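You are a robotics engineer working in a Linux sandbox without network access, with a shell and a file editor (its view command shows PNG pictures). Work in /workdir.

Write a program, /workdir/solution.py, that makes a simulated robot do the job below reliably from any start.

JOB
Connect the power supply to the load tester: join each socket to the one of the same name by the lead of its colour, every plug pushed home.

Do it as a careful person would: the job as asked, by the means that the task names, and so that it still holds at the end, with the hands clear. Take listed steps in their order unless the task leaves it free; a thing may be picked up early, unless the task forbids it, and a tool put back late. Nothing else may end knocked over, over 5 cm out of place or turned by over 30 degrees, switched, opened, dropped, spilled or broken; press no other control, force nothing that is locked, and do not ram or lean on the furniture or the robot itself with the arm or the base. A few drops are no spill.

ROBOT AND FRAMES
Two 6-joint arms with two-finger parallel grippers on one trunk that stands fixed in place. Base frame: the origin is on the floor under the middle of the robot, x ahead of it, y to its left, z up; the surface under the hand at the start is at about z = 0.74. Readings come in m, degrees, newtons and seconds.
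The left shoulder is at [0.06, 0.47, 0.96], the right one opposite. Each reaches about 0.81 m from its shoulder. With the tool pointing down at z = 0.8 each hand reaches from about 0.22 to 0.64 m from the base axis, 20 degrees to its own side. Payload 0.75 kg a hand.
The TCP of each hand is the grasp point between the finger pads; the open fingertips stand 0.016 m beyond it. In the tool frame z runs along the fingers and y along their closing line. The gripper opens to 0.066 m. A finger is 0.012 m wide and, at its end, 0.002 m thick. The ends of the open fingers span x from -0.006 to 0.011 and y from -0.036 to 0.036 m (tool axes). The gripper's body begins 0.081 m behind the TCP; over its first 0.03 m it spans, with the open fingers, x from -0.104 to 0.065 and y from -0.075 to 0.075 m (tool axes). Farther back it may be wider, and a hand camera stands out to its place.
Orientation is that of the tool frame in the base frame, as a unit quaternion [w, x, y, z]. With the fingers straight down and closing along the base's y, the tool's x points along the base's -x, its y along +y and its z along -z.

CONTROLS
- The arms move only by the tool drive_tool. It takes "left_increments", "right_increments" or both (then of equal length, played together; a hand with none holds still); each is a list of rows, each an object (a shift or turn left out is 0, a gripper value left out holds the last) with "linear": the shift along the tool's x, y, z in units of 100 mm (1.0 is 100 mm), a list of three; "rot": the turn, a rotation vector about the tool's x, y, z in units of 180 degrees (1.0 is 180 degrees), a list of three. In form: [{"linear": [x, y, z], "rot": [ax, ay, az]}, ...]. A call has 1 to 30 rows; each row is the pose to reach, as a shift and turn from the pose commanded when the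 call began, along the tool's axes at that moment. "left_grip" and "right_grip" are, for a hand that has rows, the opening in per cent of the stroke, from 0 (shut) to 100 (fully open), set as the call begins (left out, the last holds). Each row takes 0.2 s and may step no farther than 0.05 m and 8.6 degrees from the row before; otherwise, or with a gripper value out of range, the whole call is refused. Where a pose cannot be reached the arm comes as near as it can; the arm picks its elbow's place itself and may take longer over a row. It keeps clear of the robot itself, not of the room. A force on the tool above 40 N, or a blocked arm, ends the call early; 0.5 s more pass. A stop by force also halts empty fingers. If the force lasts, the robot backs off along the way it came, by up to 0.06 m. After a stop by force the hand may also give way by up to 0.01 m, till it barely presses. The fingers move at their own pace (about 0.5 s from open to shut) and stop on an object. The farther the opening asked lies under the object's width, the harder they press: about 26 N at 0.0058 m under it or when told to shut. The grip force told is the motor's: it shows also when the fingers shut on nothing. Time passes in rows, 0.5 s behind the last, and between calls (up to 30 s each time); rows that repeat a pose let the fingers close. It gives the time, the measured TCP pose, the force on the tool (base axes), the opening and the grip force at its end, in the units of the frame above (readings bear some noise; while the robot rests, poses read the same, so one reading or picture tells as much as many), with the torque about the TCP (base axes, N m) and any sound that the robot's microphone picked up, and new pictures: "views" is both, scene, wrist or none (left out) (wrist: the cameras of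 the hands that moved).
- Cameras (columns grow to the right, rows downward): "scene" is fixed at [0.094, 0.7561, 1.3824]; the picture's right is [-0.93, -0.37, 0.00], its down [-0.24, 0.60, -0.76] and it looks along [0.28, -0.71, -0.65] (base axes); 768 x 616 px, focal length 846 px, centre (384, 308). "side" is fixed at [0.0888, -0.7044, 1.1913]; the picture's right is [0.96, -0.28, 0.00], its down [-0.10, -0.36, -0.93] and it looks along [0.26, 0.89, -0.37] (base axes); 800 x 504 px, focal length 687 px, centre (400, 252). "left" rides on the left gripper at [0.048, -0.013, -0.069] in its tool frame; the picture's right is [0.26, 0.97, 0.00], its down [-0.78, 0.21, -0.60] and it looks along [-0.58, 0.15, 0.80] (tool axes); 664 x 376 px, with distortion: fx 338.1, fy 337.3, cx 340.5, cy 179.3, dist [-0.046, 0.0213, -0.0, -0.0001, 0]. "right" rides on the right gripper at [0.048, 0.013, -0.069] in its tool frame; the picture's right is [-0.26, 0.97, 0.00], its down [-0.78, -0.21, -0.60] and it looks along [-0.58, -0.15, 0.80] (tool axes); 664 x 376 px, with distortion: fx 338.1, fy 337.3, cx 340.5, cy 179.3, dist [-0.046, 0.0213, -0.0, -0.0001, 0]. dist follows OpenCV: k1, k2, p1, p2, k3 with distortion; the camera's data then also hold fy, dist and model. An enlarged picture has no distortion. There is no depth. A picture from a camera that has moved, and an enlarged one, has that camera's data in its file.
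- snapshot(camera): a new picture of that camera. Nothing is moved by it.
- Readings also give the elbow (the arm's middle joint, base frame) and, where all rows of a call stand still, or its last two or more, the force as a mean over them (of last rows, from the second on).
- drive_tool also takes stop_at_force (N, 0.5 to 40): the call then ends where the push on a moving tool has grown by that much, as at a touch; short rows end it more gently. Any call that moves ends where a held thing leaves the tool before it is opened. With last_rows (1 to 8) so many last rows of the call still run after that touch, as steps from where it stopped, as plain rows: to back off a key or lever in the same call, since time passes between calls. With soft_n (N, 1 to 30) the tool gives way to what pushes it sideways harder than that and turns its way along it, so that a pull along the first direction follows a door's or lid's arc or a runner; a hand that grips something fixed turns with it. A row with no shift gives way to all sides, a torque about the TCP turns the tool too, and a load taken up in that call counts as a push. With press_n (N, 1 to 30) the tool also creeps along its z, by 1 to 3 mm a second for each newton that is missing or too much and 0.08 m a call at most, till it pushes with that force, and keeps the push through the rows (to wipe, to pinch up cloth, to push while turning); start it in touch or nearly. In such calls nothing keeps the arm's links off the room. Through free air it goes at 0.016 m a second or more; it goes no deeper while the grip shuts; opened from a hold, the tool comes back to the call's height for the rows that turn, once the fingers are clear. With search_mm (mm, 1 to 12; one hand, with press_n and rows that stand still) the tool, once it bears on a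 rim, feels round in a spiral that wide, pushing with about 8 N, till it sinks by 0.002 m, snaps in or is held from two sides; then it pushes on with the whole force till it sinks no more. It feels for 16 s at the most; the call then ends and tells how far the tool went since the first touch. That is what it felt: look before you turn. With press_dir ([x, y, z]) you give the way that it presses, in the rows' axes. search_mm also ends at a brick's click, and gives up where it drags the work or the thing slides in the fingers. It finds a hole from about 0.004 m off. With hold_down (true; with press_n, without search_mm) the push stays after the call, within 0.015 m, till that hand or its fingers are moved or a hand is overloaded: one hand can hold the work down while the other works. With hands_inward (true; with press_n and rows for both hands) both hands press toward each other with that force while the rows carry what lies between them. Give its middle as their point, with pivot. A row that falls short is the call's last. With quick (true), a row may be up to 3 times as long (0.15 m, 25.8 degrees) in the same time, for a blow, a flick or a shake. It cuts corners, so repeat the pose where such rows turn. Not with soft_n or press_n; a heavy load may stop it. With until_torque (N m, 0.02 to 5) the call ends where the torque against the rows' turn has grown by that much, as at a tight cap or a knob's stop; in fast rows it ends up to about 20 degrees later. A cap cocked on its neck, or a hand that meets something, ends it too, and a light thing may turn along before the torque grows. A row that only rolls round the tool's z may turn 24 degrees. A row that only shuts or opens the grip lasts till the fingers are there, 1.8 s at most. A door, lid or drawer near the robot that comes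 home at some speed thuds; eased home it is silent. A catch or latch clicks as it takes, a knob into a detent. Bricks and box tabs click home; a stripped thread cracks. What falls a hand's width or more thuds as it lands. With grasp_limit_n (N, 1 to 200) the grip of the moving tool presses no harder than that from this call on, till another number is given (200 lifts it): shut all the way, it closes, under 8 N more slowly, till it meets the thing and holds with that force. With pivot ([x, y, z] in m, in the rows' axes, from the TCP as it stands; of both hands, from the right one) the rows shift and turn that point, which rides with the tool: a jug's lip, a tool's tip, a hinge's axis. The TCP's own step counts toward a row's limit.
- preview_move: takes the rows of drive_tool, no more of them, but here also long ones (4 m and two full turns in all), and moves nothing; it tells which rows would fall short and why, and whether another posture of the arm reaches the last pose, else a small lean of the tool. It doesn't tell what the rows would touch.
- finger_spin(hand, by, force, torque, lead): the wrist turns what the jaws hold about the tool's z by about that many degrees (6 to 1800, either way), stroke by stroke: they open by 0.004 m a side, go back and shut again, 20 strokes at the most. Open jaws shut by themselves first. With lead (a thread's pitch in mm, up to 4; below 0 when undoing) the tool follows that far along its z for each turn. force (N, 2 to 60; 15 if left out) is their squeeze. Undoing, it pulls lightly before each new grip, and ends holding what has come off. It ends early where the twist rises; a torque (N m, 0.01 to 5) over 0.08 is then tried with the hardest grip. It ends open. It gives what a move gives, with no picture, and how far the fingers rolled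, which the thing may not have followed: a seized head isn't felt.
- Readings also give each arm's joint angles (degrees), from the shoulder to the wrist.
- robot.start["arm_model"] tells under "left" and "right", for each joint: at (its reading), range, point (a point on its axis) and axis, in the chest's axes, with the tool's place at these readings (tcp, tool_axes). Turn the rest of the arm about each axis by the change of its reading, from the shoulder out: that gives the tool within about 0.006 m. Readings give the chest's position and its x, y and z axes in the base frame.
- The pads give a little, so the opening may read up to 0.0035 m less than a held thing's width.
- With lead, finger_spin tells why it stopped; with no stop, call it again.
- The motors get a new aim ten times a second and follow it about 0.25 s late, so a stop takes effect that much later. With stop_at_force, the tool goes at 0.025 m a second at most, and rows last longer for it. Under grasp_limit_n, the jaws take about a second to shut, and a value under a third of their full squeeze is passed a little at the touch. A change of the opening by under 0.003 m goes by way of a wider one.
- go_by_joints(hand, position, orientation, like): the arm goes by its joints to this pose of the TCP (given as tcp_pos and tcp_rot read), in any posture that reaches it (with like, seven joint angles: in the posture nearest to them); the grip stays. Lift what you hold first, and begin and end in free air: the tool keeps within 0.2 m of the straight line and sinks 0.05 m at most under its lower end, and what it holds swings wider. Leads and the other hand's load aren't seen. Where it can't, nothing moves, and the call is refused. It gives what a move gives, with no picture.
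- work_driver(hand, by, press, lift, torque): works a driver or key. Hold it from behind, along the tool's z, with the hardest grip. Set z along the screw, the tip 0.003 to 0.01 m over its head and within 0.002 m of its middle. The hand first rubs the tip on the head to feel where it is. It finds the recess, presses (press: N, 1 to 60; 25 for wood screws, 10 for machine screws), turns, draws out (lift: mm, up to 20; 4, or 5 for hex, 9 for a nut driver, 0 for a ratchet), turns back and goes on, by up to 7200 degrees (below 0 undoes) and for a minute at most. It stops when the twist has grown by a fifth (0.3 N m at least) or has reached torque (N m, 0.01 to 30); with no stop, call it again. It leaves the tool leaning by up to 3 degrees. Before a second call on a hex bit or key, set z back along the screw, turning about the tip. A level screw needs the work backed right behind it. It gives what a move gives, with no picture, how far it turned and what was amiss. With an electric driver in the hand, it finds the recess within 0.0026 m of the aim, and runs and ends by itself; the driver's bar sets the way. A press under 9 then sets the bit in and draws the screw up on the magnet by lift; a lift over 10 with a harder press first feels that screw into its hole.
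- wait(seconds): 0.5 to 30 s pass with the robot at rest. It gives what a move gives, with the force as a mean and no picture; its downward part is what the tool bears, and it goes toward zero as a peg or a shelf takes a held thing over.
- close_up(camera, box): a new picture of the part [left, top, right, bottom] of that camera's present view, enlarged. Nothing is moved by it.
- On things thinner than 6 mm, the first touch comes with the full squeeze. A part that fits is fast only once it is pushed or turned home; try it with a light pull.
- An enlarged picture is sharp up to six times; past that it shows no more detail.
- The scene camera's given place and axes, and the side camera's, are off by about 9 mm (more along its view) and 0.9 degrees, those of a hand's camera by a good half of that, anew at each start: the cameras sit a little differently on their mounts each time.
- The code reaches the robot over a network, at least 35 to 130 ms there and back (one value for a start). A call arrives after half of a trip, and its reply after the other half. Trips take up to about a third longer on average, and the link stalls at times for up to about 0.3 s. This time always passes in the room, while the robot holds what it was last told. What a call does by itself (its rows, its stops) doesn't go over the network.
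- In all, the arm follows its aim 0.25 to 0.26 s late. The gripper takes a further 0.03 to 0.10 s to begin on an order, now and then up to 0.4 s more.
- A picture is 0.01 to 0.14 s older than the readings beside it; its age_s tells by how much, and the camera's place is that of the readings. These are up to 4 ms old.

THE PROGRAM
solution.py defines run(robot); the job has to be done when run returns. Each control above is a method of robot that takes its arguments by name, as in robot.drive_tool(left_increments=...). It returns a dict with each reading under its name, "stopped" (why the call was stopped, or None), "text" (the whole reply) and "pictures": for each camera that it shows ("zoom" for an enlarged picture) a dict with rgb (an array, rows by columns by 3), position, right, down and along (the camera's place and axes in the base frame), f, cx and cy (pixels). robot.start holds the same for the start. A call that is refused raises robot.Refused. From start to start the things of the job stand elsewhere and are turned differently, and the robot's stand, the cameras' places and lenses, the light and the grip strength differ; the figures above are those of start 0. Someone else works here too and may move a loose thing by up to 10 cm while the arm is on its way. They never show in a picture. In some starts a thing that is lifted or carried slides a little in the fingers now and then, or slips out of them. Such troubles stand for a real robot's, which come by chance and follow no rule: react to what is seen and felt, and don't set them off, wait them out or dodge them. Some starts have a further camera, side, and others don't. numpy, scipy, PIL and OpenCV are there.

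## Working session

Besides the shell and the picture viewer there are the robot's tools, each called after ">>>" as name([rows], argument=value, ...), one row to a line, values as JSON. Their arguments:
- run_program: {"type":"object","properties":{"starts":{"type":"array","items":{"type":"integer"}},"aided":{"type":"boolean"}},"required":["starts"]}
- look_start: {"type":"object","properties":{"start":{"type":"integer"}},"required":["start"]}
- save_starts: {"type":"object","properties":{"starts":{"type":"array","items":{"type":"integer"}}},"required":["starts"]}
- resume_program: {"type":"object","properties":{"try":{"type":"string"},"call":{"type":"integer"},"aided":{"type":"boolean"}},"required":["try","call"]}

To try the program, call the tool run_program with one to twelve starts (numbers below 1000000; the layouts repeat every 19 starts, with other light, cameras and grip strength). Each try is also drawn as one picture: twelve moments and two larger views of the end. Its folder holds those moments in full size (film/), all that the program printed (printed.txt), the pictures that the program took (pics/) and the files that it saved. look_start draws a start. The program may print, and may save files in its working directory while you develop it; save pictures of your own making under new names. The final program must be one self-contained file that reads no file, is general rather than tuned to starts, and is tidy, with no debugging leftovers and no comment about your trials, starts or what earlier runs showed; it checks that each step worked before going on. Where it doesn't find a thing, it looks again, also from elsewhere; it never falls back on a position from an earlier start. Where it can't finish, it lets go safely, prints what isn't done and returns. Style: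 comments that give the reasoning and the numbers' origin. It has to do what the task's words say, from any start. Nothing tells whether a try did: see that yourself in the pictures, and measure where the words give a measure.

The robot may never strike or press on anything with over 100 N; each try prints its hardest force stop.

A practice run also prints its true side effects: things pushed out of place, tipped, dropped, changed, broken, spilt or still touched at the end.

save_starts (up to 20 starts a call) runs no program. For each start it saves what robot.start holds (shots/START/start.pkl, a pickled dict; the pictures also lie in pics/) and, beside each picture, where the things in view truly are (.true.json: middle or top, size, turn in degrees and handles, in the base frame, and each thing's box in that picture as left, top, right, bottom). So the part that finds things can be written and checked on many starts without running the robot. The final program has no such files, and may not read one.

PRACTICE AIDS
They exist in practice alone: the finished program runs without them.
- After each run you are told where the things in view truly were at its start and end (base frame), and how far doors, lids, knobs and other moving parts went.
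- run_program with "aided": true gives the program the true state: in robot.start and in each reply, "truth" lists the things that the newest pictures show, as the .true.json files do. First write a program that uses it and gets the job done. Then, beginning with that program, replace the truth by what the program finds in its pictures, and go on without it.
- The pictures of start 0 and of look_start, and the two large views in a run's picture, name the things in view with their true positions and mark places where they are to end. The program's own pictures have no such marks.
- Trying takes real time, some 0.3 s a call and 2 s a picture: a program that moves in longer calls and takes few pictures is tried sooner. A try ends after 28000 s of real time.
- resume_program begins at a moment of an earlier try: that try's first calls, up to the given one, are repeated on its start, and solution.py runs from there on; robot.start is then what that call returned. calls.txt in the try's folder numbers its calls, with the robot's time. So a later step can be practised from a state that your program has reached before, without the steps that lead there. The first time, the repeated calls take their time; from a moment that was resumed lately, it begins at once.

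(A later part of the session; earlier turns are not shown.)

```bash
cd /workdir; cat dev/p1.py dev/p2.py
```

```text
import collections
import contextlib
import copy
import functools
import heapq
import itertools

import cv2
import numpy as np
from scipy import ndimage
from scipy.optimize import least_squares
from scipy.spatial import cKDTree
from scipy.spatial.transform import Rotation
from scipy.special import ellipe, ellipk

MM = 0.001
DEG = np.pi / 180
HANDS = ('left', 'right')
UP = np.array([0.0, 0.0, 1.0])


# ---------------------------------------------------------------- poses
# A pose is a 4 x 4 matrix. A step is six numbers, a shift and a rotation
# vector, in the pose's own axes.

def pose(position=(0, 0, 0), rotation=np.eye(3)):
    T = np.eye(4)
    T[:3, :3], T[:3, 3] = rotation, position
    return T


def turn(vector):
    return cv2.Rodrigues(np.asarray(vector, float))[0]


def turned(yaw=0.0, pitch=0.0, roll=0.0):
    return turn((0, 0, yaw)) @ turn((0, pitch, 0)) @ turn((roll, 0, 0))


def inverse(T):
    return pose(-T[:3, :3].T @ T[:3, 3], T[:3, :3].T)


def stepped(T, step):
    return T @ pose(step[:3], turn(step[3:]))


def step_to(A, B):
    D = inverse(A) @ B
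    return np.r_[D[:3, 3], Rotation.from_matrix(D[:3, :3]).as_rotvec()]


def between(A, B, share):
    return stepped(A, share * step_to(A, B))


def shifted(T, shift):
    return pose(shift) @ T


def place(T, points):
    return np.asarray(points) @ T[:3, :3].T + T[:3, 3]


def heading(T):
    return np.arctan2(T[1, 0], T[0, 0])


def wrap(angle):
    return (angle + np.pi) % (2 * np.pi) - np.pi


def norm(v):
    return np.linalg.norm(v, axis=-1)


def unit(v):
    return v / np.maximum(norm(v), 1e-12)[..., None]


def carried(T):
    """The matrix that turns a step of T's parent frame into the same step in T's axes."""
    R = T[:3, :3].T
    return np.block([[R, -R @ np.cross(np.eye(3), T[:3, 3])], [np.zeros((3, 3)), R]])


def tool_axes(lean):
    """Fingers closing along y and pointing down, leaning their tips towards +x."""
    return turned(pitch=-lean) @ np.diag([-1.0, 1.0, -1.0])


class Chain:
    """One arm's kinematics, from the model that the robot gives at the start."""

    def __init__(self, model, chest):
        real = [k for k, axis in enumerate(model['axis']) if np.any(axis)]
        self.real = real
        self.limits = np.array(model['range'])[real] * DEG
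        self.axes = unit(np.array(model['axis'], float)[real])
        self.points = np.array(model['point'])[real] + chest
        axes = Rotation.from_matrix(np.array(model['tool_axes']).T).as_matrix()
        self.tool = pose(np.array(model['tcp']) + chest, axes)
        # Turn every joint back to its zero, where the arm stands upright.
        back = -np.array(model['at'])[real] * DEG
        self.tool, (self.axes, self.points) = self.forward(back), self.hinges(back)
        self.shoulder, elbow, wrist = self.points[[1, 2, 4]]
        self.upper, self.fore = norm(elbow - self.shoulder), norm(wrist - elbow)
        self.crank = np.arctan2(*(elbow - self.shoulder)[[0, 2]])
        self.wrist = place(inverse(self.tool), wrist)

    def links(self, q):
        frames, T = [], np.eye(4)
        for axis, point, angle in zip(self.axes, self.points, q):
            R = turn(axis * angle)
            T = T @ pose(point - R @ point, R)
            frames.append(T)
        return np.array(frames)

    def hinges(self, q):
        """Each joint's axis and a point on it."""
        frames = self.links(q)
        axes, points = (np.einsum('kij,kj->ki', frames[:, :3, :3], v) for v in (self.axes, self.points))
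        return axes, points + frames[:, :3, 3]

    def forward(self, q):
        return self.links(q)[-1] @ self.tool

    def margin(self, q):
        """How far these angles keep every joint from its end and the wrist from going straight.
        The robot itself stays about 4 degrees short of a joint's end."""
        low, high = self.limits.T
        return min(min((q - low).min(), (high - q).min()) - 4 * DEG, q[4] - 6 * DEG)

    def joints(self, T):
        """The elbow-up joint angles for a tool pose, or None if it is too far."""
        w = place(T, self.wrist) - self.shoulder
        out, far = np.hypot(w[0], w[1]), norm(w)
        cosine = (self.upper ** 2 + far ** 2 - self.fore ** 2) / (2 * self.upper * far)
        if abs(cosine) > 1:
            return None
        upper = np.arctan2(out, w[2]) - np.arccos(cosine)
        fore = np.arctan2(out - self.upper * np.sin(upper), w[2] - self.upper * np.cos(upper))
        swing = np.arctan2(w[1], w[0])
        M = turned(swing, fore).T @ T[:3, :3] @ self.tool[:3, :3].T
        spin = np.sign(self.axes[:, 2])
        return np.array([swing * spin[0], upper - self.crank, fore - upper + self.crank,
                         np.arctan2(M[1, 2], M[0, 2]) * spin[3], np.arccos(np.clip(M[2, 2], -1, 1)),
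                         np.arctan2(M[2, 1], -M[2, 0]) * spin[5]])


# ---------------------------------------------------------------- the things
# Sizes in mm, measured in close-up pictures of the parts.

COLOURS = ('orange', 'blue', 'red', 'yellow', 'green')
DARK = len(COLOURS)  # the fingers' "colour"
# Hue and how far it may stray, in degrees. Overexposed yellow drifts to 60.
HUES = {'red': (1, 11), 'orange': (24, 9), 'yellow': (49, 14), 'green': (132, 20), 'blue': (220, 16)}
# A box's frame: on the table under the middle of its panel, x into the box.
BOXES = {'supply': (140, 150, 86), 'tester': (110, 260, 58)}  # depth, width, height
SOCKETS = {
    'supply': {'orange': (46.7, 26.0), 'blue': (-6.0, 26.0), 'red': (-52.6, 26.0),
               'yellow': (14.3, 62.2), 'green': (-30.3, 62.2)},
    'tester': {'orange': (98.8, 27.0), 'yellow': (42.2, 27.0), 'blue': (-6.4, 27.0),
               'green': (-52.9, 27.0), 'red': (-103.5, 27.0)}}
WIDTH = {'orange': 42.4, 'blue': 17.2, 'red': 25.6, 'yellow': 21.4, 'green': 13.0}
NOSE_HEIGHT = {c: 6.0 if c == 'red' else 9.6 for c in COLOURS}
FRAME_HEIGHT = {c: 16.7 if c == 'red' else 20.4 for c in COLOURS}
FRAME_RIM = 6.6
# The same in metres.
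TABLE = 0.74
CABLE, RADIUS = 0.4, 3 * MM  # the cable's length between the boots, and its radius
TAIL = 21 * MM               # from a plug's middle to the end of its boot
NOSE = 22.6 * MM             # from a plug's middle to the end of its nose
HOME = 12.9 * MM             # from a plug's middle to the panel, when it is home
LYING = TABLE + 6.5 * MM     # the height of a lying plug's middle
P = dict(front=12.9, back=-12.9, r=1.2, bw=1.6, bh=5.0, tail=-21.0, tw=3.6, nose=22.6, nw=2.1, grow=-0.05, hh=6.45)
F = dict(x0=-1.5, x1=8.2, y0=0.05, t=2.6, zt=16.0, a=0.358, b=0.207, c=0.098, d=0.416)


def socket_at(box, colour):
    return np.array([0.0, *SOCKETS[box][colour]]) * MM


class Solid:
    """A convex body between two rectangles that stand across one axis. Each rectangle
    is given as its place on that axis and its ranges on the other two, in mm."""

    def __init__(self, axis, first, second):
        corners = [np.insert([u, v], axis, at) for at, us, vs in (first, second) for u in us for v in vs]
        self.corners = np.array(corners, float) * MM
        # Corners are numbered in binary; a face is the four that agree in one bit.
        faces = [self.corners[[k for k in range(8) if (k >> bit & 1) == side]] for bit in range(3) for side in (0, 1)]
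        normals = unit(np.array([np.cross(f[3] - f[0], f[2] - f[1]) for f in faces]))
        middles = np.mean(faces, 1)
        self.normals = normals * np.sign(((middles - self.corners.mean(0)) * normals).sum(1))[:, None]
        self.offsets = (self.normals * middles).sum(1)

    def outline(self, eye, pitch, trim, bevel=0.0):
        """Points on the silhouette as seen from `eye`: rows of place, direction, the way
        out and the edge's number. Corners are left out by `trim`."""
        facing, rows = self.normals @ eye > self.offsets, [np.zeros((0, 10))]
        for k, bit in itertools.product(range(8), range(3)):
            sides = [2 * b + (k >> b & 1) for b in range(3) if b != bit]
            if k >> bit & 1 or facing[sides[0]] == facing[sides[1]]:
                continue
            a, b = self.corners[[k, k | 1 << bit]]
            along, length = unit(b - a), norm(b - a) - 2 * trim * MM
            count = max(2, int(round(length / MM / pitch)))
            points = (a + b) / 2 + np.outer((np.arange(count) + 0.5) / count - 0.5, along) * length
            ridge = self.normals[sides].sum(0)
            out = unit(np.cross(along, a - eye))
            out *= np.sign(out @ ridge)
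            rows.append(np.c_[points + bevel * MM * (out - ridge), np.tile([*along, *out, 3 * k + bit], (count, 1))])
        return np.concatenate(rows)

    def entry(self, eye, points, grown=0.0):
        """Where the ray from `eye` through each point enters, as a share of the way to
        the point; infinite where it misses."""
        speed = (points - eye) @ self.normals.T
        share = (self.offsets + grown * MM - self.normals @ eye) / np.where(np.abs(speed) < 1e-12, 1e-12, speed)
        enter = np.where(speed < 0, share, 0).max(-1)
        return np.where(enter <= np.where(speed >= 0, share, np.inf).min(-1), enter, np.inf)


class Edges:
    """Points on a thing's edges, each with the edge's direction, the way out of the
    coloured patch, the edge's number and the patch's colour."""

    def __init__(self, rows):
        self.rows = rows
        self.points, self.along, self.out = rows[:, :3], rows[:, 3:6], rows[:, 6:9]
        self.segment, self.colour = rows[:, 9].astype(int), rows[:, 10].astype(int)

    def only(self, chosen):
        return Edges(self.rows[chosen])


def tinted(rows, colour, first=0):
    return np.c_[rows[:, :9], rows[:, 9] + first, np.full(len(rows), colour)]


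class Panel:
    """A box's panel. Its edges are those of the sockets' coloured frames."""
    depth = 2.5

    def __init__(self, box):
        rows = []
        for k, colour in enumerate(COLOURS):
            y, z = SOCKETS[box][colour]
            w, h = (WIDTH[colour] + FRAME_RIM) / 2, FRAME_HEIGHT[colour] / 2
            frame = Solid(0, *((x, (y - w, y + w), (z - h, z + h)) for x in (0, 1)))
            rows.append(tinted(frame.outline(socket_at(box, colour) - (1e3, 0, 0), 1.5, 2), k, 24 * k))
        self.frames = Edges(np.concatenate(rows))
        depth, width, height = BOXES[box]
        self.case = Solid(0, *((x, (-width / 2, width / 2), (0, height)) for x in (0, depth)))

    def edges(self, eye):
        return self.frames


@functools.lru_cache(None)
class Plug:
    """A plug's shape, about its middle, with x along its nose: a cream nose, a coloured
    body with rounded edges, and a black boot that tapers to the cable."""
    depth = 1.5

    def __init__(self, colour):
        def section(x, half_width, half_height):
            return x, (-half_width, half_width), (-half_height, half_height)

        self.colour, half, nose = COLOURS.index(colour), WIDTH[colour] / 2, NOSE_HEIGHT[colour] / 2
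        self.body = Solid(0, section(P['back'], half + P['grow'], P['hh']), section(P['front'], half + P['grow'], P['hh']))
        self.nose = Solid(0, section(P['front'], half - P['nw'], nose), section(P['nose'], half - P['nw'], nose))
        self.boot = Solid(0, section(P['tail'], P['tw'], P['tw']), section(P['back'], half - P['bw'], P['bh']))
        self.stub = Solid(0, section(P['tail'] - 10, 2.5, 2.5), section(P['tail'], 2.5, 2.5))
        self.parts = (self.body, self.stub, self.boot, self.nose)

    def edges(self, eye):
        """Where the body's colour ends: its own silhouette, and the other parts' before it."""
        rows = self.body.outline(eye, 1.0, 1.5, P['r'])
        free = [part.entry(eye, rows[:, :3], 0.5) > 1 for part in (self.nose, self.boot)]
        found = [tinted(rows[free[0] & free[1]], self.colour)]
        for k, part in enumerate((self.nose, self.boot)):
            rows = part.outline(eye, 1.0, 1.0) * np.r_[np.ones(6), -np.ones(3), 1]
            behind = self.body.entry(eye, rows[:, :3] - 0.8 * MM * rows[:, 6:9])
            found.append(tinted(rows[(behind > 0.98) & (behind < np.inf)], self.colour, 24 * (k + 1)))
        return Edges(np.concatenate(found))


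class Fingers:
    """The two fingers at some opening, in the tool frame."""
    depth = 1.5

    def __init__(self, opening, length=30):
        def section(up, side):
            inner = opening / MM / 2 + F['y0']
            return (F['zt'] - up, (F['x0'] - F['a'] * up, F['x1'] + F['b'] * up),
                    (side * (inner + F['c'] * up), side * (inner + F['t'] + F['d'] * up)))

        self.top = (F['zt'] - length) * MM
        self.solids = [Solid(2, section(0, side), section(length, side)) for side in (-1, 1)]

    def edges(self, eye):
        rows = np.concatenate([tinted(solid.outline(eye, 1.0, 0.5), DARK, 24 * k)
                               for k, solid in enumerate(self.solids)])
        return Edges(rows[rows[:, 2] > self.top + 1e-5])


@functools.lru_cache(None)
def hand_points(opening):
    """Points on the outside of the fingers, the rail and both camera mounts, in the tool frame."""
    fingers = Fingers(opening, 65).solids
    points = [(1 - k) * solid.corners[:4] + k * solid.corners[4:] for solid in fingers for k in np.linspace(0, 1, 7)]
    rail = itertools.product((-22, 22), np.linspace(-75, 75, 16), [-72])
    front = itertools.product(np.linspace(-104, -30, 5), (-22, 22), [-81])
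    rear = itertools.product((40, 65), (-25, 25), (-57, -81))
    return np.concatenate(points + [np.array([*rail, *front, *rear]) * MM])


# ---------------------------------------------------------------- pictures

def colour_scores(rgb):
    """For each pixel and each of COLOURS, 0 to 1: how surely it has that colour. The last
    score is darkness, as a logarithm, so that its steps don't depend on the exposure."""
    hsv = cv2.cvtColor(np.float32(rgb) / 255, cv2.COLOR_RGB2HSV)
    vivid = np.clip((hsv[..., 1] - 0.24) / 0.16, 0, 1) * np.clip((hsv[..., 1] * hsv[..., 2] - 0.04) / 0.04, 0, 1)
    scores = []
    for colour in COLOURS:
        hue, spread = HUES[colour]
        off = np.abs((hsv[..., 0] - hue + 180) % 360 - 180)
        scores.append(vivid * np.clip((spread - off) / 4 + 0.5, 0, 1))
    return np.stack(scores + [-np.log(np.clip(hsv[..., 2], 0.2, 0.6))], -1)


def sample(image, uv):
    uv = np.float32(uv)
    return cv2.remap(image, uv[..., 0], uv[..., 1], cv2.INTER_LINEAR, borderMode=cv2.BORDER_REPLICATE)


class View:
    """A picture with its camera's lens. `screens` lists what is known to block the sight:
    (solid, the camera's pose in that solid's frame, margin in mm)."""

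    def __init__(self, picture):
        self.rgb = np.float32(picture['rgb'])
        self.size = np.array(self.rgb.shape[1::-1])
        self.f = np.array([picture['f'], picture.get('fy', picture['f'])])
        # The centre is given from the picture's corner; pixels are counted by their middles.
        self.centre = np.array([picture['cx'], picture['cy']]) - 0.5
        self.k1, self.k2 = picture.get('dist', (0, 0))[:2]
        axes = np.array([picture['right'], picture['down'], picture['along']]).T
        self.read = pose(picture['position'], Rotation.from_matrix(axes).as_matrix())
        self.screens = []
        self.arm = self.q = self.opening = None  # whose camera took it, at what joint angles and opening

    def fingers(self, margin):
        """The hand's own fingers, as screens."""
        return [(solid, self.arm.mount, margin) for solid in Fingers(self.opening, 75).solids]

    def project(self, X):
        xy = X[..., :2] / np.maximum(X[..., 2:], 1e-3)
        r2 = np.minimum((xy ** 2).sum(-1, keepdims=True), 3.0)
        return xy * (1 + self.k1 * r2 + self.k2 * r2 ** 2) * self.f + self.centre

    def rays(self, uv):
        bent = (np.asarray(uv, float) - self.centre) / self.f
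        xy = bent
        for _ in range(4):
            r2 = (xy ** 2).sum(-1, keepdims=True)
            xy = bent / (1 + self.k1 * r2 + self.k2 * r2 ** 2)
        return unit(np.concatenate([xy, np.ones_like(xy[..., :1])], -1))

    def shows(self, X):
        """Which points, in the camera's axes, are in the picture and not hidden."""
        uv = self.project(X)
        seen = ((uv >= 3) & (uv <= self.size - 4)).all(-1) & (X[..., 2] > 0.01)
        for solid, camera, margin in self.screens:
            seen &= solid.entry(camera[:3, 3], place(camera, X), margin) >= 1
        return seen


def find_edges(view, uv, normal, colour, reach, depth):
    """Look along each normal, up to `reach` pixels, for the place where its colour ends.
    The colour is to fill `depth` pixels before it. Gives the offsets and their worth."""
    side = int(np.clip(depth, 2, 5))
    steps = np.arange(-reach - side, reach + side + 1)
    scores = colour_scores(sample(view.rgb, uv[:, None] + steps[:, None] * normal[:, None]))
    total = np.cumsum(scores[np.arange(len(uv)), :, colour], 1)
    total = np.pad(total, ((0, 0), (1, 0)))
    fall = (2 * total[:, side:-side] - total[:, :-2 * side] - total[:, 2 * side:]) / side
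    places = np.arange(fall.shape[1]) - reach - 0.5
    best = np.argmax(fall - 0.3 * (places / (reach + 1)) ** 2, 1)
    offset, worth = places[best], fall[np.arange(len(uv)), best]
    # Finer: where the pixels are half way between the colours on the two sides.
    half = min(side + 0.5, 3.0)
    steps = np.linspace(-half, half, 13)
    for _ in range(2):
        line = sample(view.rgb, uv[:, None] + (offset[:, None] + steps)[..., None] * normal[:, None])
        line = line - 0.7 * line.mean(-1, keepdims=True)
        inner, outer = line[:, :2].mean(1), line[:, -2:].mean(1)
        change = inner - outer
        share = np.einsum('nkc,nc->nk', line - outer[:, None], change) / ((change ** 2).sum(1)[:, None] + 1)
        share = np.clip(share, -0.2, 1.2)
        offset = offset + np.clip((share.mean(1) - 0.5) * 2 * half * 13 / 12, -1.5, 1.5)
    return offset, np.clip((worth - 0.25) / 0.3, 0, 1) * np.clip(norm(change) / 12, 0, 1)


class Fit:
    """A thing's pose in a camera's axes, what the picture alone tells of it (the
    curvature and slope of its misfit for a step), and how many edge points were found."""

    def __init__(self, T, information, pull, found, expected):
        self.T, self.information, self.pull = T, information, pull
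        self.found, self.expected, self.share = found, expected, found / max(expected, 1)


def fit_edges(view, thing, T, prior, spread, reaches=(4, 2, 1, 0.5)):
    """Move the pose T till the thing's edges lie on the picture's. `prior` is the pose
    believed beforehand and `spread` the covariance of a step from it. The search narrows
    through `reaches`, in mm."""
    stiffness = np.linalg.inv(spread)
    for reach in reaches:
        edges = thing.edges(inverse(T)[:3, 3])
        edges = edges.only(view.shows(place(T, edges.points)))
        points = edges.points
        if len(points) < 6:
            return Fit(T, np.zeros((6, 6)), np.zeros(6), 0, len(points))
        scale = view.f[0] * MM / place(T, points.mean(0))[2]
        pixels = int(np.clip(round(reach * scale), 2, 150))
        uv, along, out = (view.project(place(T, points + 1e-4 * way)) for way in (0, edges.along, edges.out))
        normal = unit(along - uv)[:, ::-1] * (1, -1)
        normal *= np.where((normal * (out - uv)).sum(1) < 0, -1, 1)[:, None]
        offset, worth = find_edges(view, uv, normal, edges.colour, pixels, thing.depth * scale)
        target = uv + offset[:, None] * normal
        # The points of one edge share its error, so together they count as two or three.
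        crowd = np.maximum(np.bincount(edges.segment)[edges.segment] / 2.5, 1)
        noise = np.hypot(0.2, 0.04 * scale)

        def misses(pose_):
            return ((view.project(place(pose_, points)) - target) * normal).sum(1)

        for narrowing in (0.7, 0.45, 0.3, 0.2):
            miss = misses(T)
            J = np.stack([(misses(stepped(T, d)) - miss) / 1e-5 for d in np.eye(6) * 1e-5], 1)
            band = max(pixels * narrowing, 2 * noise)
            weight = worth / (1 + (miss / band) ** 2) ** 2 / crowd / max(noise, band / 3) ** 2
            information = J.T @ (weight[:, None] * J)
            pull = J.T @ (weight * miss)
            step = -np.linalg.solve(information + stiffness, pull + stiffness @ step_to(prior, T))
            T = stepped(T, step)
    hit = (worth > 0.3) & (np.abs(misses(T)) < max(0.9, 0.25 * scale))
    fit = Fit(T, information, pull + information @ step, int(hit.sum()), len(points))
    fit.edges, fit.hit, fit.target, fit.normal, fit.worth, fit.miss = edges, hit, target, normal, worth, misses(T) / scale  # dev
    return fit


def spread_of(shift, angle):
    return np.diag(np.r_[np.ones(3) * shift * MM, np.ones(3) * angle * DEG] ** 2)


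def frame_blobs(view):
    """Hollow patches of colour, as (colour, ray to the middle, angular width)."""
    blobs, scores = [], colour_scores(view.rgb)
    for k, colour in enumerate(COLOURS):
        mask = np.uint8(scores[..., k] > 0.4)
        for contour in cv2.findContours(mask, cv2.RETR_EXTERNAL, cv2.CHAIN_APPROX_SIMPLE)[0]:
            hull = cv2.convexHull(contour)
            moments = cv2.moments(hull)
            if moments['m00'] < 40:
                continue
            middle = np.array([moments['m10'], moments['m01']]) / moments['m00']
            core = middle + 0.25 * (hull[:, 0] - middle)
            if sample(np.float32(mask), core[None]).mean() < 0.35:
                blobs.append((colour, view.rays(middle), max(cv2.minAreaRect(hull)[1]) / view.f[0]))
    return blobs


def find_panel(view, camera, box, table):
    """Find a box by its pattern of frames, knowing only that it stands on the table and
    faces the robot. Gives its Fit, or None."""
    blobs, best, R = frame_blobs(view), None, camera[:3, :3].T
    tried = set()
    for pair in itertools.combinations(blobs, 2):
        if pair[0][0] == pair[1][0]:
            continue
        across = [np.eye(3) - np.outer(ray, ray) for _, ray, _ in pair]
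        shift = -np.linalg.solve(sum(across) + 1e-9 * np.eye(3),
                                 sum(A @ R @ socket_at(box, b[0]) for A, b in zip(across, pair)))
        T = pose(shift, R)
        if shift[2] < 0.03 or abs((camera @ T)[2, 3] - table) > 0.06:
            continue
        matched = {}
        for k, (colour, ray, width) in enumerate(blobs):
            X = place(T, socket_at(box, colour))
            size = width * norm(X) / MM / (WIDTH[colour] + FRAME_RIM)
            if norm(X - ray * (X @ ray)) < 0.011 and 0.5 < size < 1.9:
                matched[colour] = k
        key = tuple(sorted(matched.values()))
        if len(matched) < 3 or key in tried:
            continue
        tried.add(key)

        def misses(step):
            X = place(stepped(T, step), [socket_at(box, blobs[k][0]) for k in key])
            return np.r_[(unit(X) - [blobs[k][1] for k in key]).ravel() / 0.004, step[3:] / (4 * DEG)]

        near = stepped(T, least_squares(misses, np.zeros(6), loss='soft_l1', x_scale=0.01).x)
        fit = fit_edges(view, Panel(box), near, T, spread_of(40, 5))
        if fit.found > 70 and (best is None or fit.found > best.found):
            best = fit
    return best
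```

```bash
cd /workdir; cat dev/p3.py dev/p4.py
```

```text
def plug_patches(view, camera, colour, level):
    """Patches of a lead's colour that are thicker than its cable, each as the point where
    the ray through its middle meets that level. The cable's radius is 3 mm and the thinnest
    plug's half width 6.5 mm; the threshold lies between them."""
    mask = np.uint8(colour_scores(view.rgb)[..., COLOURS.index(colour)] > 0.45)
    mask = cv2.morphologyEx(mask, cv2.MORPH_CLOSE, np.ones((3, 3), np.uint8))
    radius = cv2.distanceTransform(mask, cv2.DIST_L2, 5) - 0.5
    rows, columns = np.nonzero(radius > 2)
    rays = view.rays(np.c_[columns, rows])
    far = (level - camera[2, 3]) / np.minimum(rays @ camera[2, :3], -1e-3)
    thick = (radius[rows, columns] * far * rays[:, 2] ** 1.5 / view.f[0] > 4.4 * MM) & (far < 1.0)
    core = np.zeros_like(mask)
    core[rows[thick], columns[thick]] = 1
    labels = cv2.connectedComponents(core)[1][rows, columns]
    return [place(camera, (rays * far[:, None])[labels == k].mean(0)) for k in np.unique(labels[thick])]


class Patch:
    """The pixels about a place in a picture, to compare a plug's looks with."""

    def __init__(self, view, middle, colour):
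        across = unit(np.cross(middle, (0, 1, 0)))
        grid = np.stack(np.meshgrid(*[np.arange(-33, 34, 1.75) * MM] * 2), -1).reshape(-1, 2)
        points = middle + grid @ [across, np.cross(unit(middle), across)]
        self.points = points[view.shows(points)]
        rgb = sample(view.rgb, view.project(np.r_[self.points, [middle]])[None])
        self.tint = colour_scores(rgb)[0, :-1, colour]
        self.light = rgb[0, :-1].max(-1)

    def likeness(self, plug, T):
        """0 to 1: body and cable coloured, nothing of that colour round them, the boot
        darker than the nose."""
        back = inverse(T)
        points = place(back, self.points)
        entries = np.array([part.entry(back[:3, 3], points) for part in plug.parts])
        label = np.where(entries.min(0) < np.inf, entries.argmin(0), 4)

        def mean(values, part, unseen):
            return (values[label == part].sum() + unseen) / ((label == part).sum() + 1)

        body = mean(self.tint, 0, 0)
        stray = self.tint[label >= 2].sum() / ((label == 0).sum() + 20)
        usual = mean(self.light, 0, 100)
        contrast = np.clip((mean(self.light, 3, 0.7 * usual) - mean(self.light, 2, 0.7 * usual)) / usual, -0.5, 0.5)
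        return 0.5 * (body - stray) + 0.2 * mean(self.tint, 1, 0.5) + 0.6 * contrast


def find_plugs(view, camera, colour, table, wanted, expected=None):
    """The plugs of that colour that lie on the table at places which `wanted` accepts.
    Gives their Fits, each with a `likeness`. Seen at a flat angle, a patch tells little of
    a plug's heading, so the pose where one is `expected` is tried as well."""
    plug, fits, back = Plug(colour), [], inverse(camera)
    choices = [[pose(point - MM * UP, turned(yaw)) for yaw in np.arange(0, 360, 15) * DEG]
               for point in plug_patches(view, camera, colour, table + 7.5 * MM) if wanted(point)]
    for guesses in choices + ([] if expected is None else [[expected]]):
        guesses = back @ guesses
        if not view.shows(guesses[0, :3, 3]):
            continue
        patch = Patch(view, guesses[0, :3, 3], plug.colour)
        guess = max(guesses, key=lambda T: patch.likeness(plug, T))
        # Flat on the table, or propped up by a cable: the latter has to show in the picture.
        flat, propped = (np.diag([8 * MM, 8 * MM, lift * MM, tilt * DEG, tilt * DEG, 25 * DEG]) ** 2
                         for lift, tilt in ((1.0, 1.5), (4.0, 12.0)))
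        fit = fit_edges(view, plug, guess, guess, flat, (5, 3, 1.5, 0.7))
        other = fit_edges(view, plug, fit.T, guess, propped, (3, 2, 1.2, 0.7))
        if other.share > fit.share + 0.15:
            fit = other
        fit.likeness = patch.likeness(plug, fit.T)
        fits.append(fit)
    return fits


# ---------------------------------------------------------------- the arms

STROKE = 66 * MM
TIP = np.array([3.3, 0, 16]) * MM  # the middle between the fingertips, in the tool frame
# N m per radian, measured by leaning each joint on a seated plug. The waist is so soft
# that a push commanded straight ahead would mostly go sideways.
STIFFNESS = np.array([75, 450, 400, 55, 115, 10])
OVER = 0.105  # a height that clears the supply, the tallest thing here, by 2 cm


def read_pose(reply, hand):
    w, *xyz = reply[hand + '_tcp_rot']
    return pose(reply[hand + '_tcp_pos'], Rotation.from_quat([*xyz, w]).as_matrix())


class Arm:
    """Where one hand truly is, and what to command to bring it somewhere.

    The joints read some degrees off and the camera sits some millimetres off; `errors` and
    `mount` hold what the pictures have told of that. A joint also rests short of its command:
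    by `sag`, and by `slack` against the way it last went. Both are learnt from each move."""

    def __init__(self, hand, start):
        self.hand = hand
        self.chain = Chain(start['arm_model'][hand], np.array(start['chest position']))
        self.errors = np.zeros(12)  # six joint offsets, and a step at the flange
        self.told = inverse(read_pose(start, hand)) @ View(start['pictures'][hand]).read
        self.mount, self.pictures = self.told, 1
        # First guesses, from a staircase of small commands; the shoulder carries the most.
        self.sag = np.array([0, 1.0, 0.4, 0, 0, 0]) * DEG
        self.slack = np.array([0.2, 0.75, 0.45, 0.2, 0.2, 0.15]) * DEG
        self.doubt = np.tile(np.diag([0.3 * DEG, 0.15 * DEG]) ** 2, (6, 1, 1))
        self.way = np.zeros(6)
        self.hold = None  # the Hold that it has on a lead
        self.note(start)
        self.lose_command()

    def note(self, reply):
        self.read = read_pose(reply, self.hand)
        q = self.chain.joints(self.read)
        self.q = np.array(reply[self.hand + '_joint angles'])[self.chain.real] * DEG if q is None else q
        self.opening = reply[self.hand + '_width']
        self.force = np.array(reply.get(self.hand + '_mean force', reply[self.hand + '_force']))

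    def lose_command(self):
        """The robot has changed the command by itself: take it to be where the arm rests."""
        self.command, self.known = self.chain.forward(self.q - self.sag), False
        self.doubt[:, 0, 0] += self.slack ** 2

    def tool_at(self, q):
        return stepped(self.chain.forward(q + self.errors[:6]), self.errors[6:])

    @property
    def tool(self):
        return self.tool_at(self.q)

    def joints_for(self, T):
        q = self.chain.joints(T @ inverse(stepped(np.eye(4), self.errors[6:])))
        return None if q is None else q - self.errors[:6]

    def margin(self, T, last_too=True):
        q = self.joints_for(T)
        return -1.0 if q is None else self.chain.margin(q * (1, 1, 1, 1, 1, last_too))

    def nearest(self, T):
        """The pose itself or, if it lies too far out, the first in reach on the way to the shoulder."""
        inward = unit((self.chain.shoulder - T[:3, 3]) * (1, 1, 0))
        poses = (shifted(T, far * inward) for far in np.arange(0, 0.08, 2 * MM))
        return next((near for near in poses if self.margin(near, False) > -0.5 * DEG), T)

    def raised(self, T):
        """The pose high enough for the hand to pass over the boxes and the leads."""
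        lowest = place(T, hand_points(STROKE))[:, 2].min()
        return self.nearest(shifted(T, max(TABLE + OVER - lowest, 0) * UP))

    def commands(self, poses, pushes=None):
        """The commands that lead the tool through these poses, each just beyond the slack,
        and that make the fingertips push with these forces. No joint is sent against its end."""
        last, commands = self.q, []
        for T, push in zip(poses, np.zeros((len(poses), 3)) if pushes is None else pushes):
            q = self.joints_for(T)
            if q is None:
                raise Setback(f'the {self.hand} arm cannot reach')
            q = np.clip(last + wrap(q - last), *(self.chain.limits + (2.5 * DEG, -2.5 * DEG)).T)
            self.way = np.clip(self.way + (q - last) / (0.03 * DEG), -1, 1)
            axes, points = self.chain.hinges(q)
            strain = np.cross(axes, place(T, TIP) - points) @ push / STIFFNESS
            commands.append(self.chain.forward(q - self.sag + self.way * self.slack + strain))
            last = q
        return commands

    def learn(self, before):
        """A Kalman step for each joint's sag and slack. Rest places scatter by about 0.15
        degrees, more after a long move, and the sag changes with the posture."""
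        asked = self.chain.joints(self.command)
        if asked is None:
            return
        surprise = self.q - asked - self.sag + self.way * self.slack
        for j, moved in enumerate(np.abs(self.q - before)):
            doubt = self.doubt[j] + np.diag([0.04 * DEG + 0.01 * moved, 0.02 * DEG]) ** 2
            h = np.array([1, -self.way[j]])
            gain = doubt @ h / (h @ doubt @ h + ((0.1 if j < 3 else 0.3) * DEG + 0.01 * moved) ** 2)
            self.sag[j] += gain[0] * surprise[j]
            self.slack[j] = np.clip(self.slack[j] + gain[1] * surprise[j], 0, 2 * DEG)
            self.doubt[j] = doubt - np.outer(gain, h @ doubt)

    def view(self, picture):
        """A picture of this hand's camera, with the joint angles at which it was taken."""
        view = View(picture)
        self.pictures += 1
        self.told = between(self.told, inverse(self.read) @ view.read, 1 / self.pictures)
        q = self.chain.joints(view.read @ inverse(self.told))
        view.arm, view.q, view.opening = self, self.q if q is None else q, self.opening
        view.screens = view.fingers(1.0)
        return view

    def camera(self, view):
        return self.tool_at(view.q) @ self.mount

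    def levers(self, q, T):
        """How the pose T, as seen from the hand, steps with each of the arm's errors."""
        axes, points = self.chain.hinges(q + self.errors[:6])
        joints = carried(T) @ np.c_[np.cross(points, axes), axes].T
        return -np.c_[joints, carried(inverse(self.tool_at(q)) @ T)]


class Setback(Exception):
    """A step didn't work out; the job goes on from a fresh look."""


def subdivided(starts, routes, pace, turning):
    """Each arm's route in equally many rows of at most `pace` mm and `turning` degrees."""
    routes = {arm: np.reshape(route, (-1, 4, 4)) for arm, route in routes.items()}
    rows = {arm: [starts[arm]] for arm in routes}
    for leg in range(max(map(len, routes.values()))):
        ends = {arm: (rows[arm][-1], route[min(leg, len(route) - 1)]) for arm, route in routes.items()}
        steps = [step_to(*pair) for pair in ends.values()]
        count = 1 + int(max(max(norm(s[:3]) / MM / pace, norm(s[3:]) / DEG / turning) for s in steps))
        for arm, pair in ends.items():
            rows[arm] += [between(*pair, k / count) for k in range(1, count + 1)]
    return {arm: poses[1:] for arm, poses in rows.items()}


class Rig:
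    """Moves the arms through true poses."""

    def __init__(self, robot):
        self.robot = robot
        self.arms = [Arm(hand, robot.start) for hand in HANDS]
        self.reply, self.snapped = robot.start, False

    def note(self, reply):
        self.reply = reply
        self.snapped |= 'snap' in str(reply.get('heard'))
        for arm in self.arms:
            arm.note(reply)

    def sync(self, arm):
        """Rows count from the commanded pose, which a move by the joints sets outright."""
        if arm.known:
            return
        x, y, z, w = Rotation.from_matrix(arm.command[:3, :3]).as_quat()
        try:
            self.note(self.robot.go_by_joints(hand=arm.hand, position=arm.command[:3, 3].tolist(), orientation=[w, x, y, z]))
            arm.known = not self.reply['stopped']
        except self.robot.Refused:
            pass

    def send(self, commands, openings=None, look=()):
        """Send commanded poses, 30 rows a call, within the limits of 50 mm and 8.6 degrees a row."""
        commands = subdivided({arm: arm.command for arm in commands}, commands, 48, 8.3)
        total = len(next(iter(commands.values())))
        for first in range(0, total, 30):
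            order = {'views': 'wrist' if len(look) == len(commands) and first + 30 >= total else 'none'}
            for arm, poses in commands.items():
                steps = [step_to(arm.command, T) for T in poses[first:first + 30]]
                order[arm.hand + '_increments'] = [
                    {'linear': (s[:3] * 10).tolist(), 'rot': (s[3:] / np.pi).tolist()} for s in steps]
                if openings and arm in openings:
                    order[arm.hand + '_grip'] = float(np.clip(100 * openings[arm] / STROKE, 0, 100))
            try:
                self.note(self.robot.drive_tool(**order))
            except self.robot.Refused as refusal:
                raise Setback(f'a move was refused: {refusal}')
            short = [key for key, value in self.reply.items() if isinstance(value, str) and value.startswith('row ')]
            if self.reply['stopped'] or short:
                for arm in self.arms:
                    arm.lose_command()
                raise Setback(self.reply['stopped'] or short[0])
            for arm, poses in commands.items():
                arm.command = poses[first:first + 30][-1]

    def drive(self, routes, pace=30, pause=0, openings=None, look=(), touching=False):
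        """Take the arms to a pose each, or through lists of poses, together, `pace` mm a row, and `pause` rows
        more. Gives new Views from the arms in `look`. `touching` says that something may hold
        an arm back, so that nothing is to be learnt from where it rests."""
        before = {arm: arm.q for arm in routes}
        rows = subdivided({arm: arm.tool for arm in routes}, routes, pace, min(7, pace / 2))
        self.send({arm: arm.commands([arm.nearest(T) for T in poses + poses[-1:] * pause]) for arm, poses in rows.items()},
                  openings, look)
        if not touching:
            for arm in routes:
                arm.learn(before[arm])
        return self.views(look)

    def travel(self, goals, openings=None, look=()):
        """Take empty hands up, across and down. Across they go evenly in their joints, which
        keeps them in reach and turns each wrist the way round that is open to it."""
        ups = {arm: arm.raised(arm.tool) for arm in goals}
        low = {arm: T for arm, T in ups.items() if T[2, 3] > arm.tool[2, 3] + 0.01}
        if low:
            self.drive(low, pace=25)
        for arm in goals:
            self.sync(arm)
        ends = {arm: (arm.q, arm.joints_for(arm.raised(T))) for arm, T in goals.items()}
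        if any(q is None for _, q in ends.values()):
            raise Setback('a place is out of reach')
        count = 1 + int(max(np.abs(last - first).max() for first, last in ends.values()) / (4.5 * DEG))
        routes = {arm: [arm.raised(arm.tool_at(q)) for q in np.linspace(*ends[arm], count + 1)[1:]] + [T]
                  for arm, T in goals.items()}
        return self.drive(routes, 36, 1, openings, look)

    def views(self, arms):
        pictures = self.reply.get('pictures') or {}
        return {arm: arm.view(pictures.get(arm.hand) or self.robot.snapshot(camera=arm.hand)['pictures'][arm.hand])
                for arm in arms}

    def rest(self, arms, rows=1, openings=None, look=()):
        """Hold the commands, to work the fingers or to take pictures of a still scene."""
        self.send({arm: [arm.command] * rows for arm in arms}, openings, look)
        return self.views(look)

    def settle(self, goals, tolerance):
        """Correct, twice at most, till the fingertips are within `tolerance` mm of their goals."""
        for _ in range(2):
            off = {arm: T for arm, T in goals.items() if norm(place(arm.tool, TIP) - place(T, TIP)) > tolerance * MM}
            if off:
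                self.drive(off, pace=6, pause=1)


# ---------------------------------------------------------------- the bench

# Play in the gears scatters each joint by about this much between pictures.
PLAY = np.array([0.04, 0.04, 0.04, 0.1, 0.1, 0.1]) * DEG


class Bench:
    """The boxes' poses and the arms' errors, adjusted together to all sightings of the panels."""

    def __init__(self, arms):
        self.arms, self.panels = arms, {box: Panel(box) for box in BOXES}
        self.boxes, self.sightings = {}, []
        self.plugged = set()  # (colour, end) of each plug that is home

    def fit_fingers(self, arm, views):
        """The camera's true place on the hand, from the outlines of the open fingers."""
        prior, spread = inverse(arm.told), spread_of(6, 0.4)
        for view in views:
            view.screens = []
        fits = [fit_edges(view, Fingers(view.opening), prior, prior, spread, (12, 8, 5, 3, 1.5, 0.7)) for view in views]
        best = max(fits, key=lambda fit: fit.found).T
        fits = [fit_edges(view, Fingers(view.opening), best, prior, spread, (1.5, 0.7)) for view in views]
        fits = [fit for fit in fits if fit.share > 0.4]
        stiffness = np.linalg.inv(spread)
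        pull = stiffness @ step_to(prior, best) + sum(f.pull + f.information @ step_to(f.T, best) for f in fits)
        arm.mount = inverse(stepped(best, -np.linalg.solve(stiffness + sum(f.information for f in fits), pull)))
        for view in views:
            view.screens = view.fingers(1.0)
        print('mount', arm.hand, len(fits), step_to(arm.told, arm.mount) / U, file=LOG)  # dev
        return len(fits)

    def search(self, view):
        """Sight the panels by their patterns alone, as long as the arm's errors are unknown."""
        camera = view.arm.camera(view)
        for box in BOXES:
            fit = find_panel(view, camera, box, TABLE)
            if fit and fit.share > 0.45:
                self.boxes.setdefault(box, pose(place(camera, fit.T[:3, 3]) * (1, 1, 0) + TABLE * UP))
                self.sightings.append((view.arm, view.q, box, fit))

    def sight(self, view, box, reaches=(3, 1.5, 0.7)):
        """Fit a panel where it is expected. Gives its pose as the arm's model has to take it
        at this posture, and the Fit."""
        camera = view.arm.camera(view)
        levers = view.arm.levers(view.q, self.boxes[box])[:, :6]
        spread = levers @ np.diag((2 * PLAY) ** 2) @ levers.T + spread_of(0.5, 0.05)
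        expected = inverse(camera) @ self.boxes[box]
        fit = fit_edges(view, self.panels[box], expected, expected, spread, reaches)
        if fit.found < 12 or fit.share < 0.35:
            return self.boxes[box], fit
        self.sightings.append((view.arm, view.q, box, fit))
        return camera @ fit.T, fit

    def adjust(self):
        """Gauss-Newton over twelve errors an arm and a box's x, y, z and yaw."""
        # The wrist joints read degrees off, the big ones tenths; the boxes stand on the table.
        arm_spread = np.r_[np.array([0.3, 0.5, 0.5, 3, 3, 3]) * DEG, np.array([1.5, 1, 2.5]) * MM, np.full(3, 0.4 * DEG)]
        stiffness = 1 / np.r_[np.tile(arm_spread, 2), np.tile([1, 1, 0.7 * MM, 3 * DEG], 2)] ** 2
        for round_ in range(6):
            off = np.zeros(32)
            off[:24] = np.concatenate([arm.errors for arm in self.arms])
            for box, T in self.boxes.items():
                off[24 + 4 * list(BOXES).index(box):][:4] = 0, 0, T[2, 3] - TABLE, heading(T)
            curvature, slope = np.diag(stiffness), stiffness * off
            self.misfits = []  # dev
            for arm, q, box, fit in self.sightings:
                levers = arm.levers(q, self.boxes[box])
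                J = np.zeros((6, 32))
                J[:, 12 * self.arms.index(arm):][:, :12] = levers
                J[[0, 1, 2, 5], 24 + 4 * list(BOXES).index(box) + np.arange(4)] = 1
                play = levers[:, :6] @ np.diag(PLAY ** 2) @ levers[:, :6].T + spread_of(0.15, 0.05)
                soften = np.linalg.inv(np.eye(6) + fit.information @ play)
                step = step_to(fit.T, inverse(arm.tool_at(q) @ arm.mount) @ self.boxes[box])
                information, pull = soften @ fit.information, soften @ (fit.pull + fit.information @ step)
                misfit = step @ information @ step
                weight = 1 / (1 + misfit / (25 if round_ > 2 else 2500))
                self.misfits.append(misfit)  # dev
                curvature, slope = curvature + weight * J.T @ information @ J, slope + weight * J.T @ pull
            change = -np.linalg.solve(curvature, slope)
            for k, arm in enumerate(self.arms):
                arm.errors = arm.errors + change[12 * k:][:12]
            for box, T in self.boxes.items():
                x, y, z, yaw = change[24 + 4 * list(BOXES).index(box):][:4]
                self.boxes[box] = stepped(T, np.array([x, y, z, 0, 0, yaw]))

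    @property
    def wall(self):
        """How far ahead the panels stand."""
        return min(T[0, 3] for T in self.boxes.values())

    @property
    def middle(self):
        return np.mean([T[1, 3] for T in self.boxes.values()])

    def aside(self, arm):
        """Where an idle hand waits: high up, beyond the outer side of its own box."""
        box, side = (('supply', 1), ('tester', -1))[self.arms.index(arm)]
        y = self.boxes[box][1, 3] + side * (BOXES[box][1] / 2 * MM + 0.1)
        return pose((self.wall - 0.19, y, TABLE + 0.2), tool_axes(0))

    def open_ends(self, colour):
        return [end for end in (0, 1) if (colour, end) not in self.plugged]

    def home(self, colour, end, gap=None):
        """A plug's pose in its socket, or with its nose `gap` before it."""
        box = list(BOXES)[end]
        return self.boxes[box] @ pose(socket_at(box, colour) - (HOME if gap is None else NOSE + gap, 0, 0))

    def cases(self, camera, margin=0.0):
        """The boxes, as screens of a View."""
        return [(self.panels[box].case, inverse(T) @ camera, margin) for box, T in self.boxes.items()]

    def seated(self, camera, margin, plugs=None):
        """The plugs that are home, as screens of a View."""
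        return [(part, inverse(self.home(*plug)) @ camera, margin)
                for plug in (self.plugged if plugs is None else plugs) for part in Plug(plug[0]).parts]

    def room(self, points):
        """How near these points come to either box."""
        nearest = np.inf
        for box, T in self.boxes.items():
            half = np.array(BOXES[box]) * MM / 2
            out = np.abs(place(inverse(T), points) - half * (1, 0, 1)) - half
            nearest = min(nearest, norm(np.maximum(out, 0)).min())
        return nearest
```

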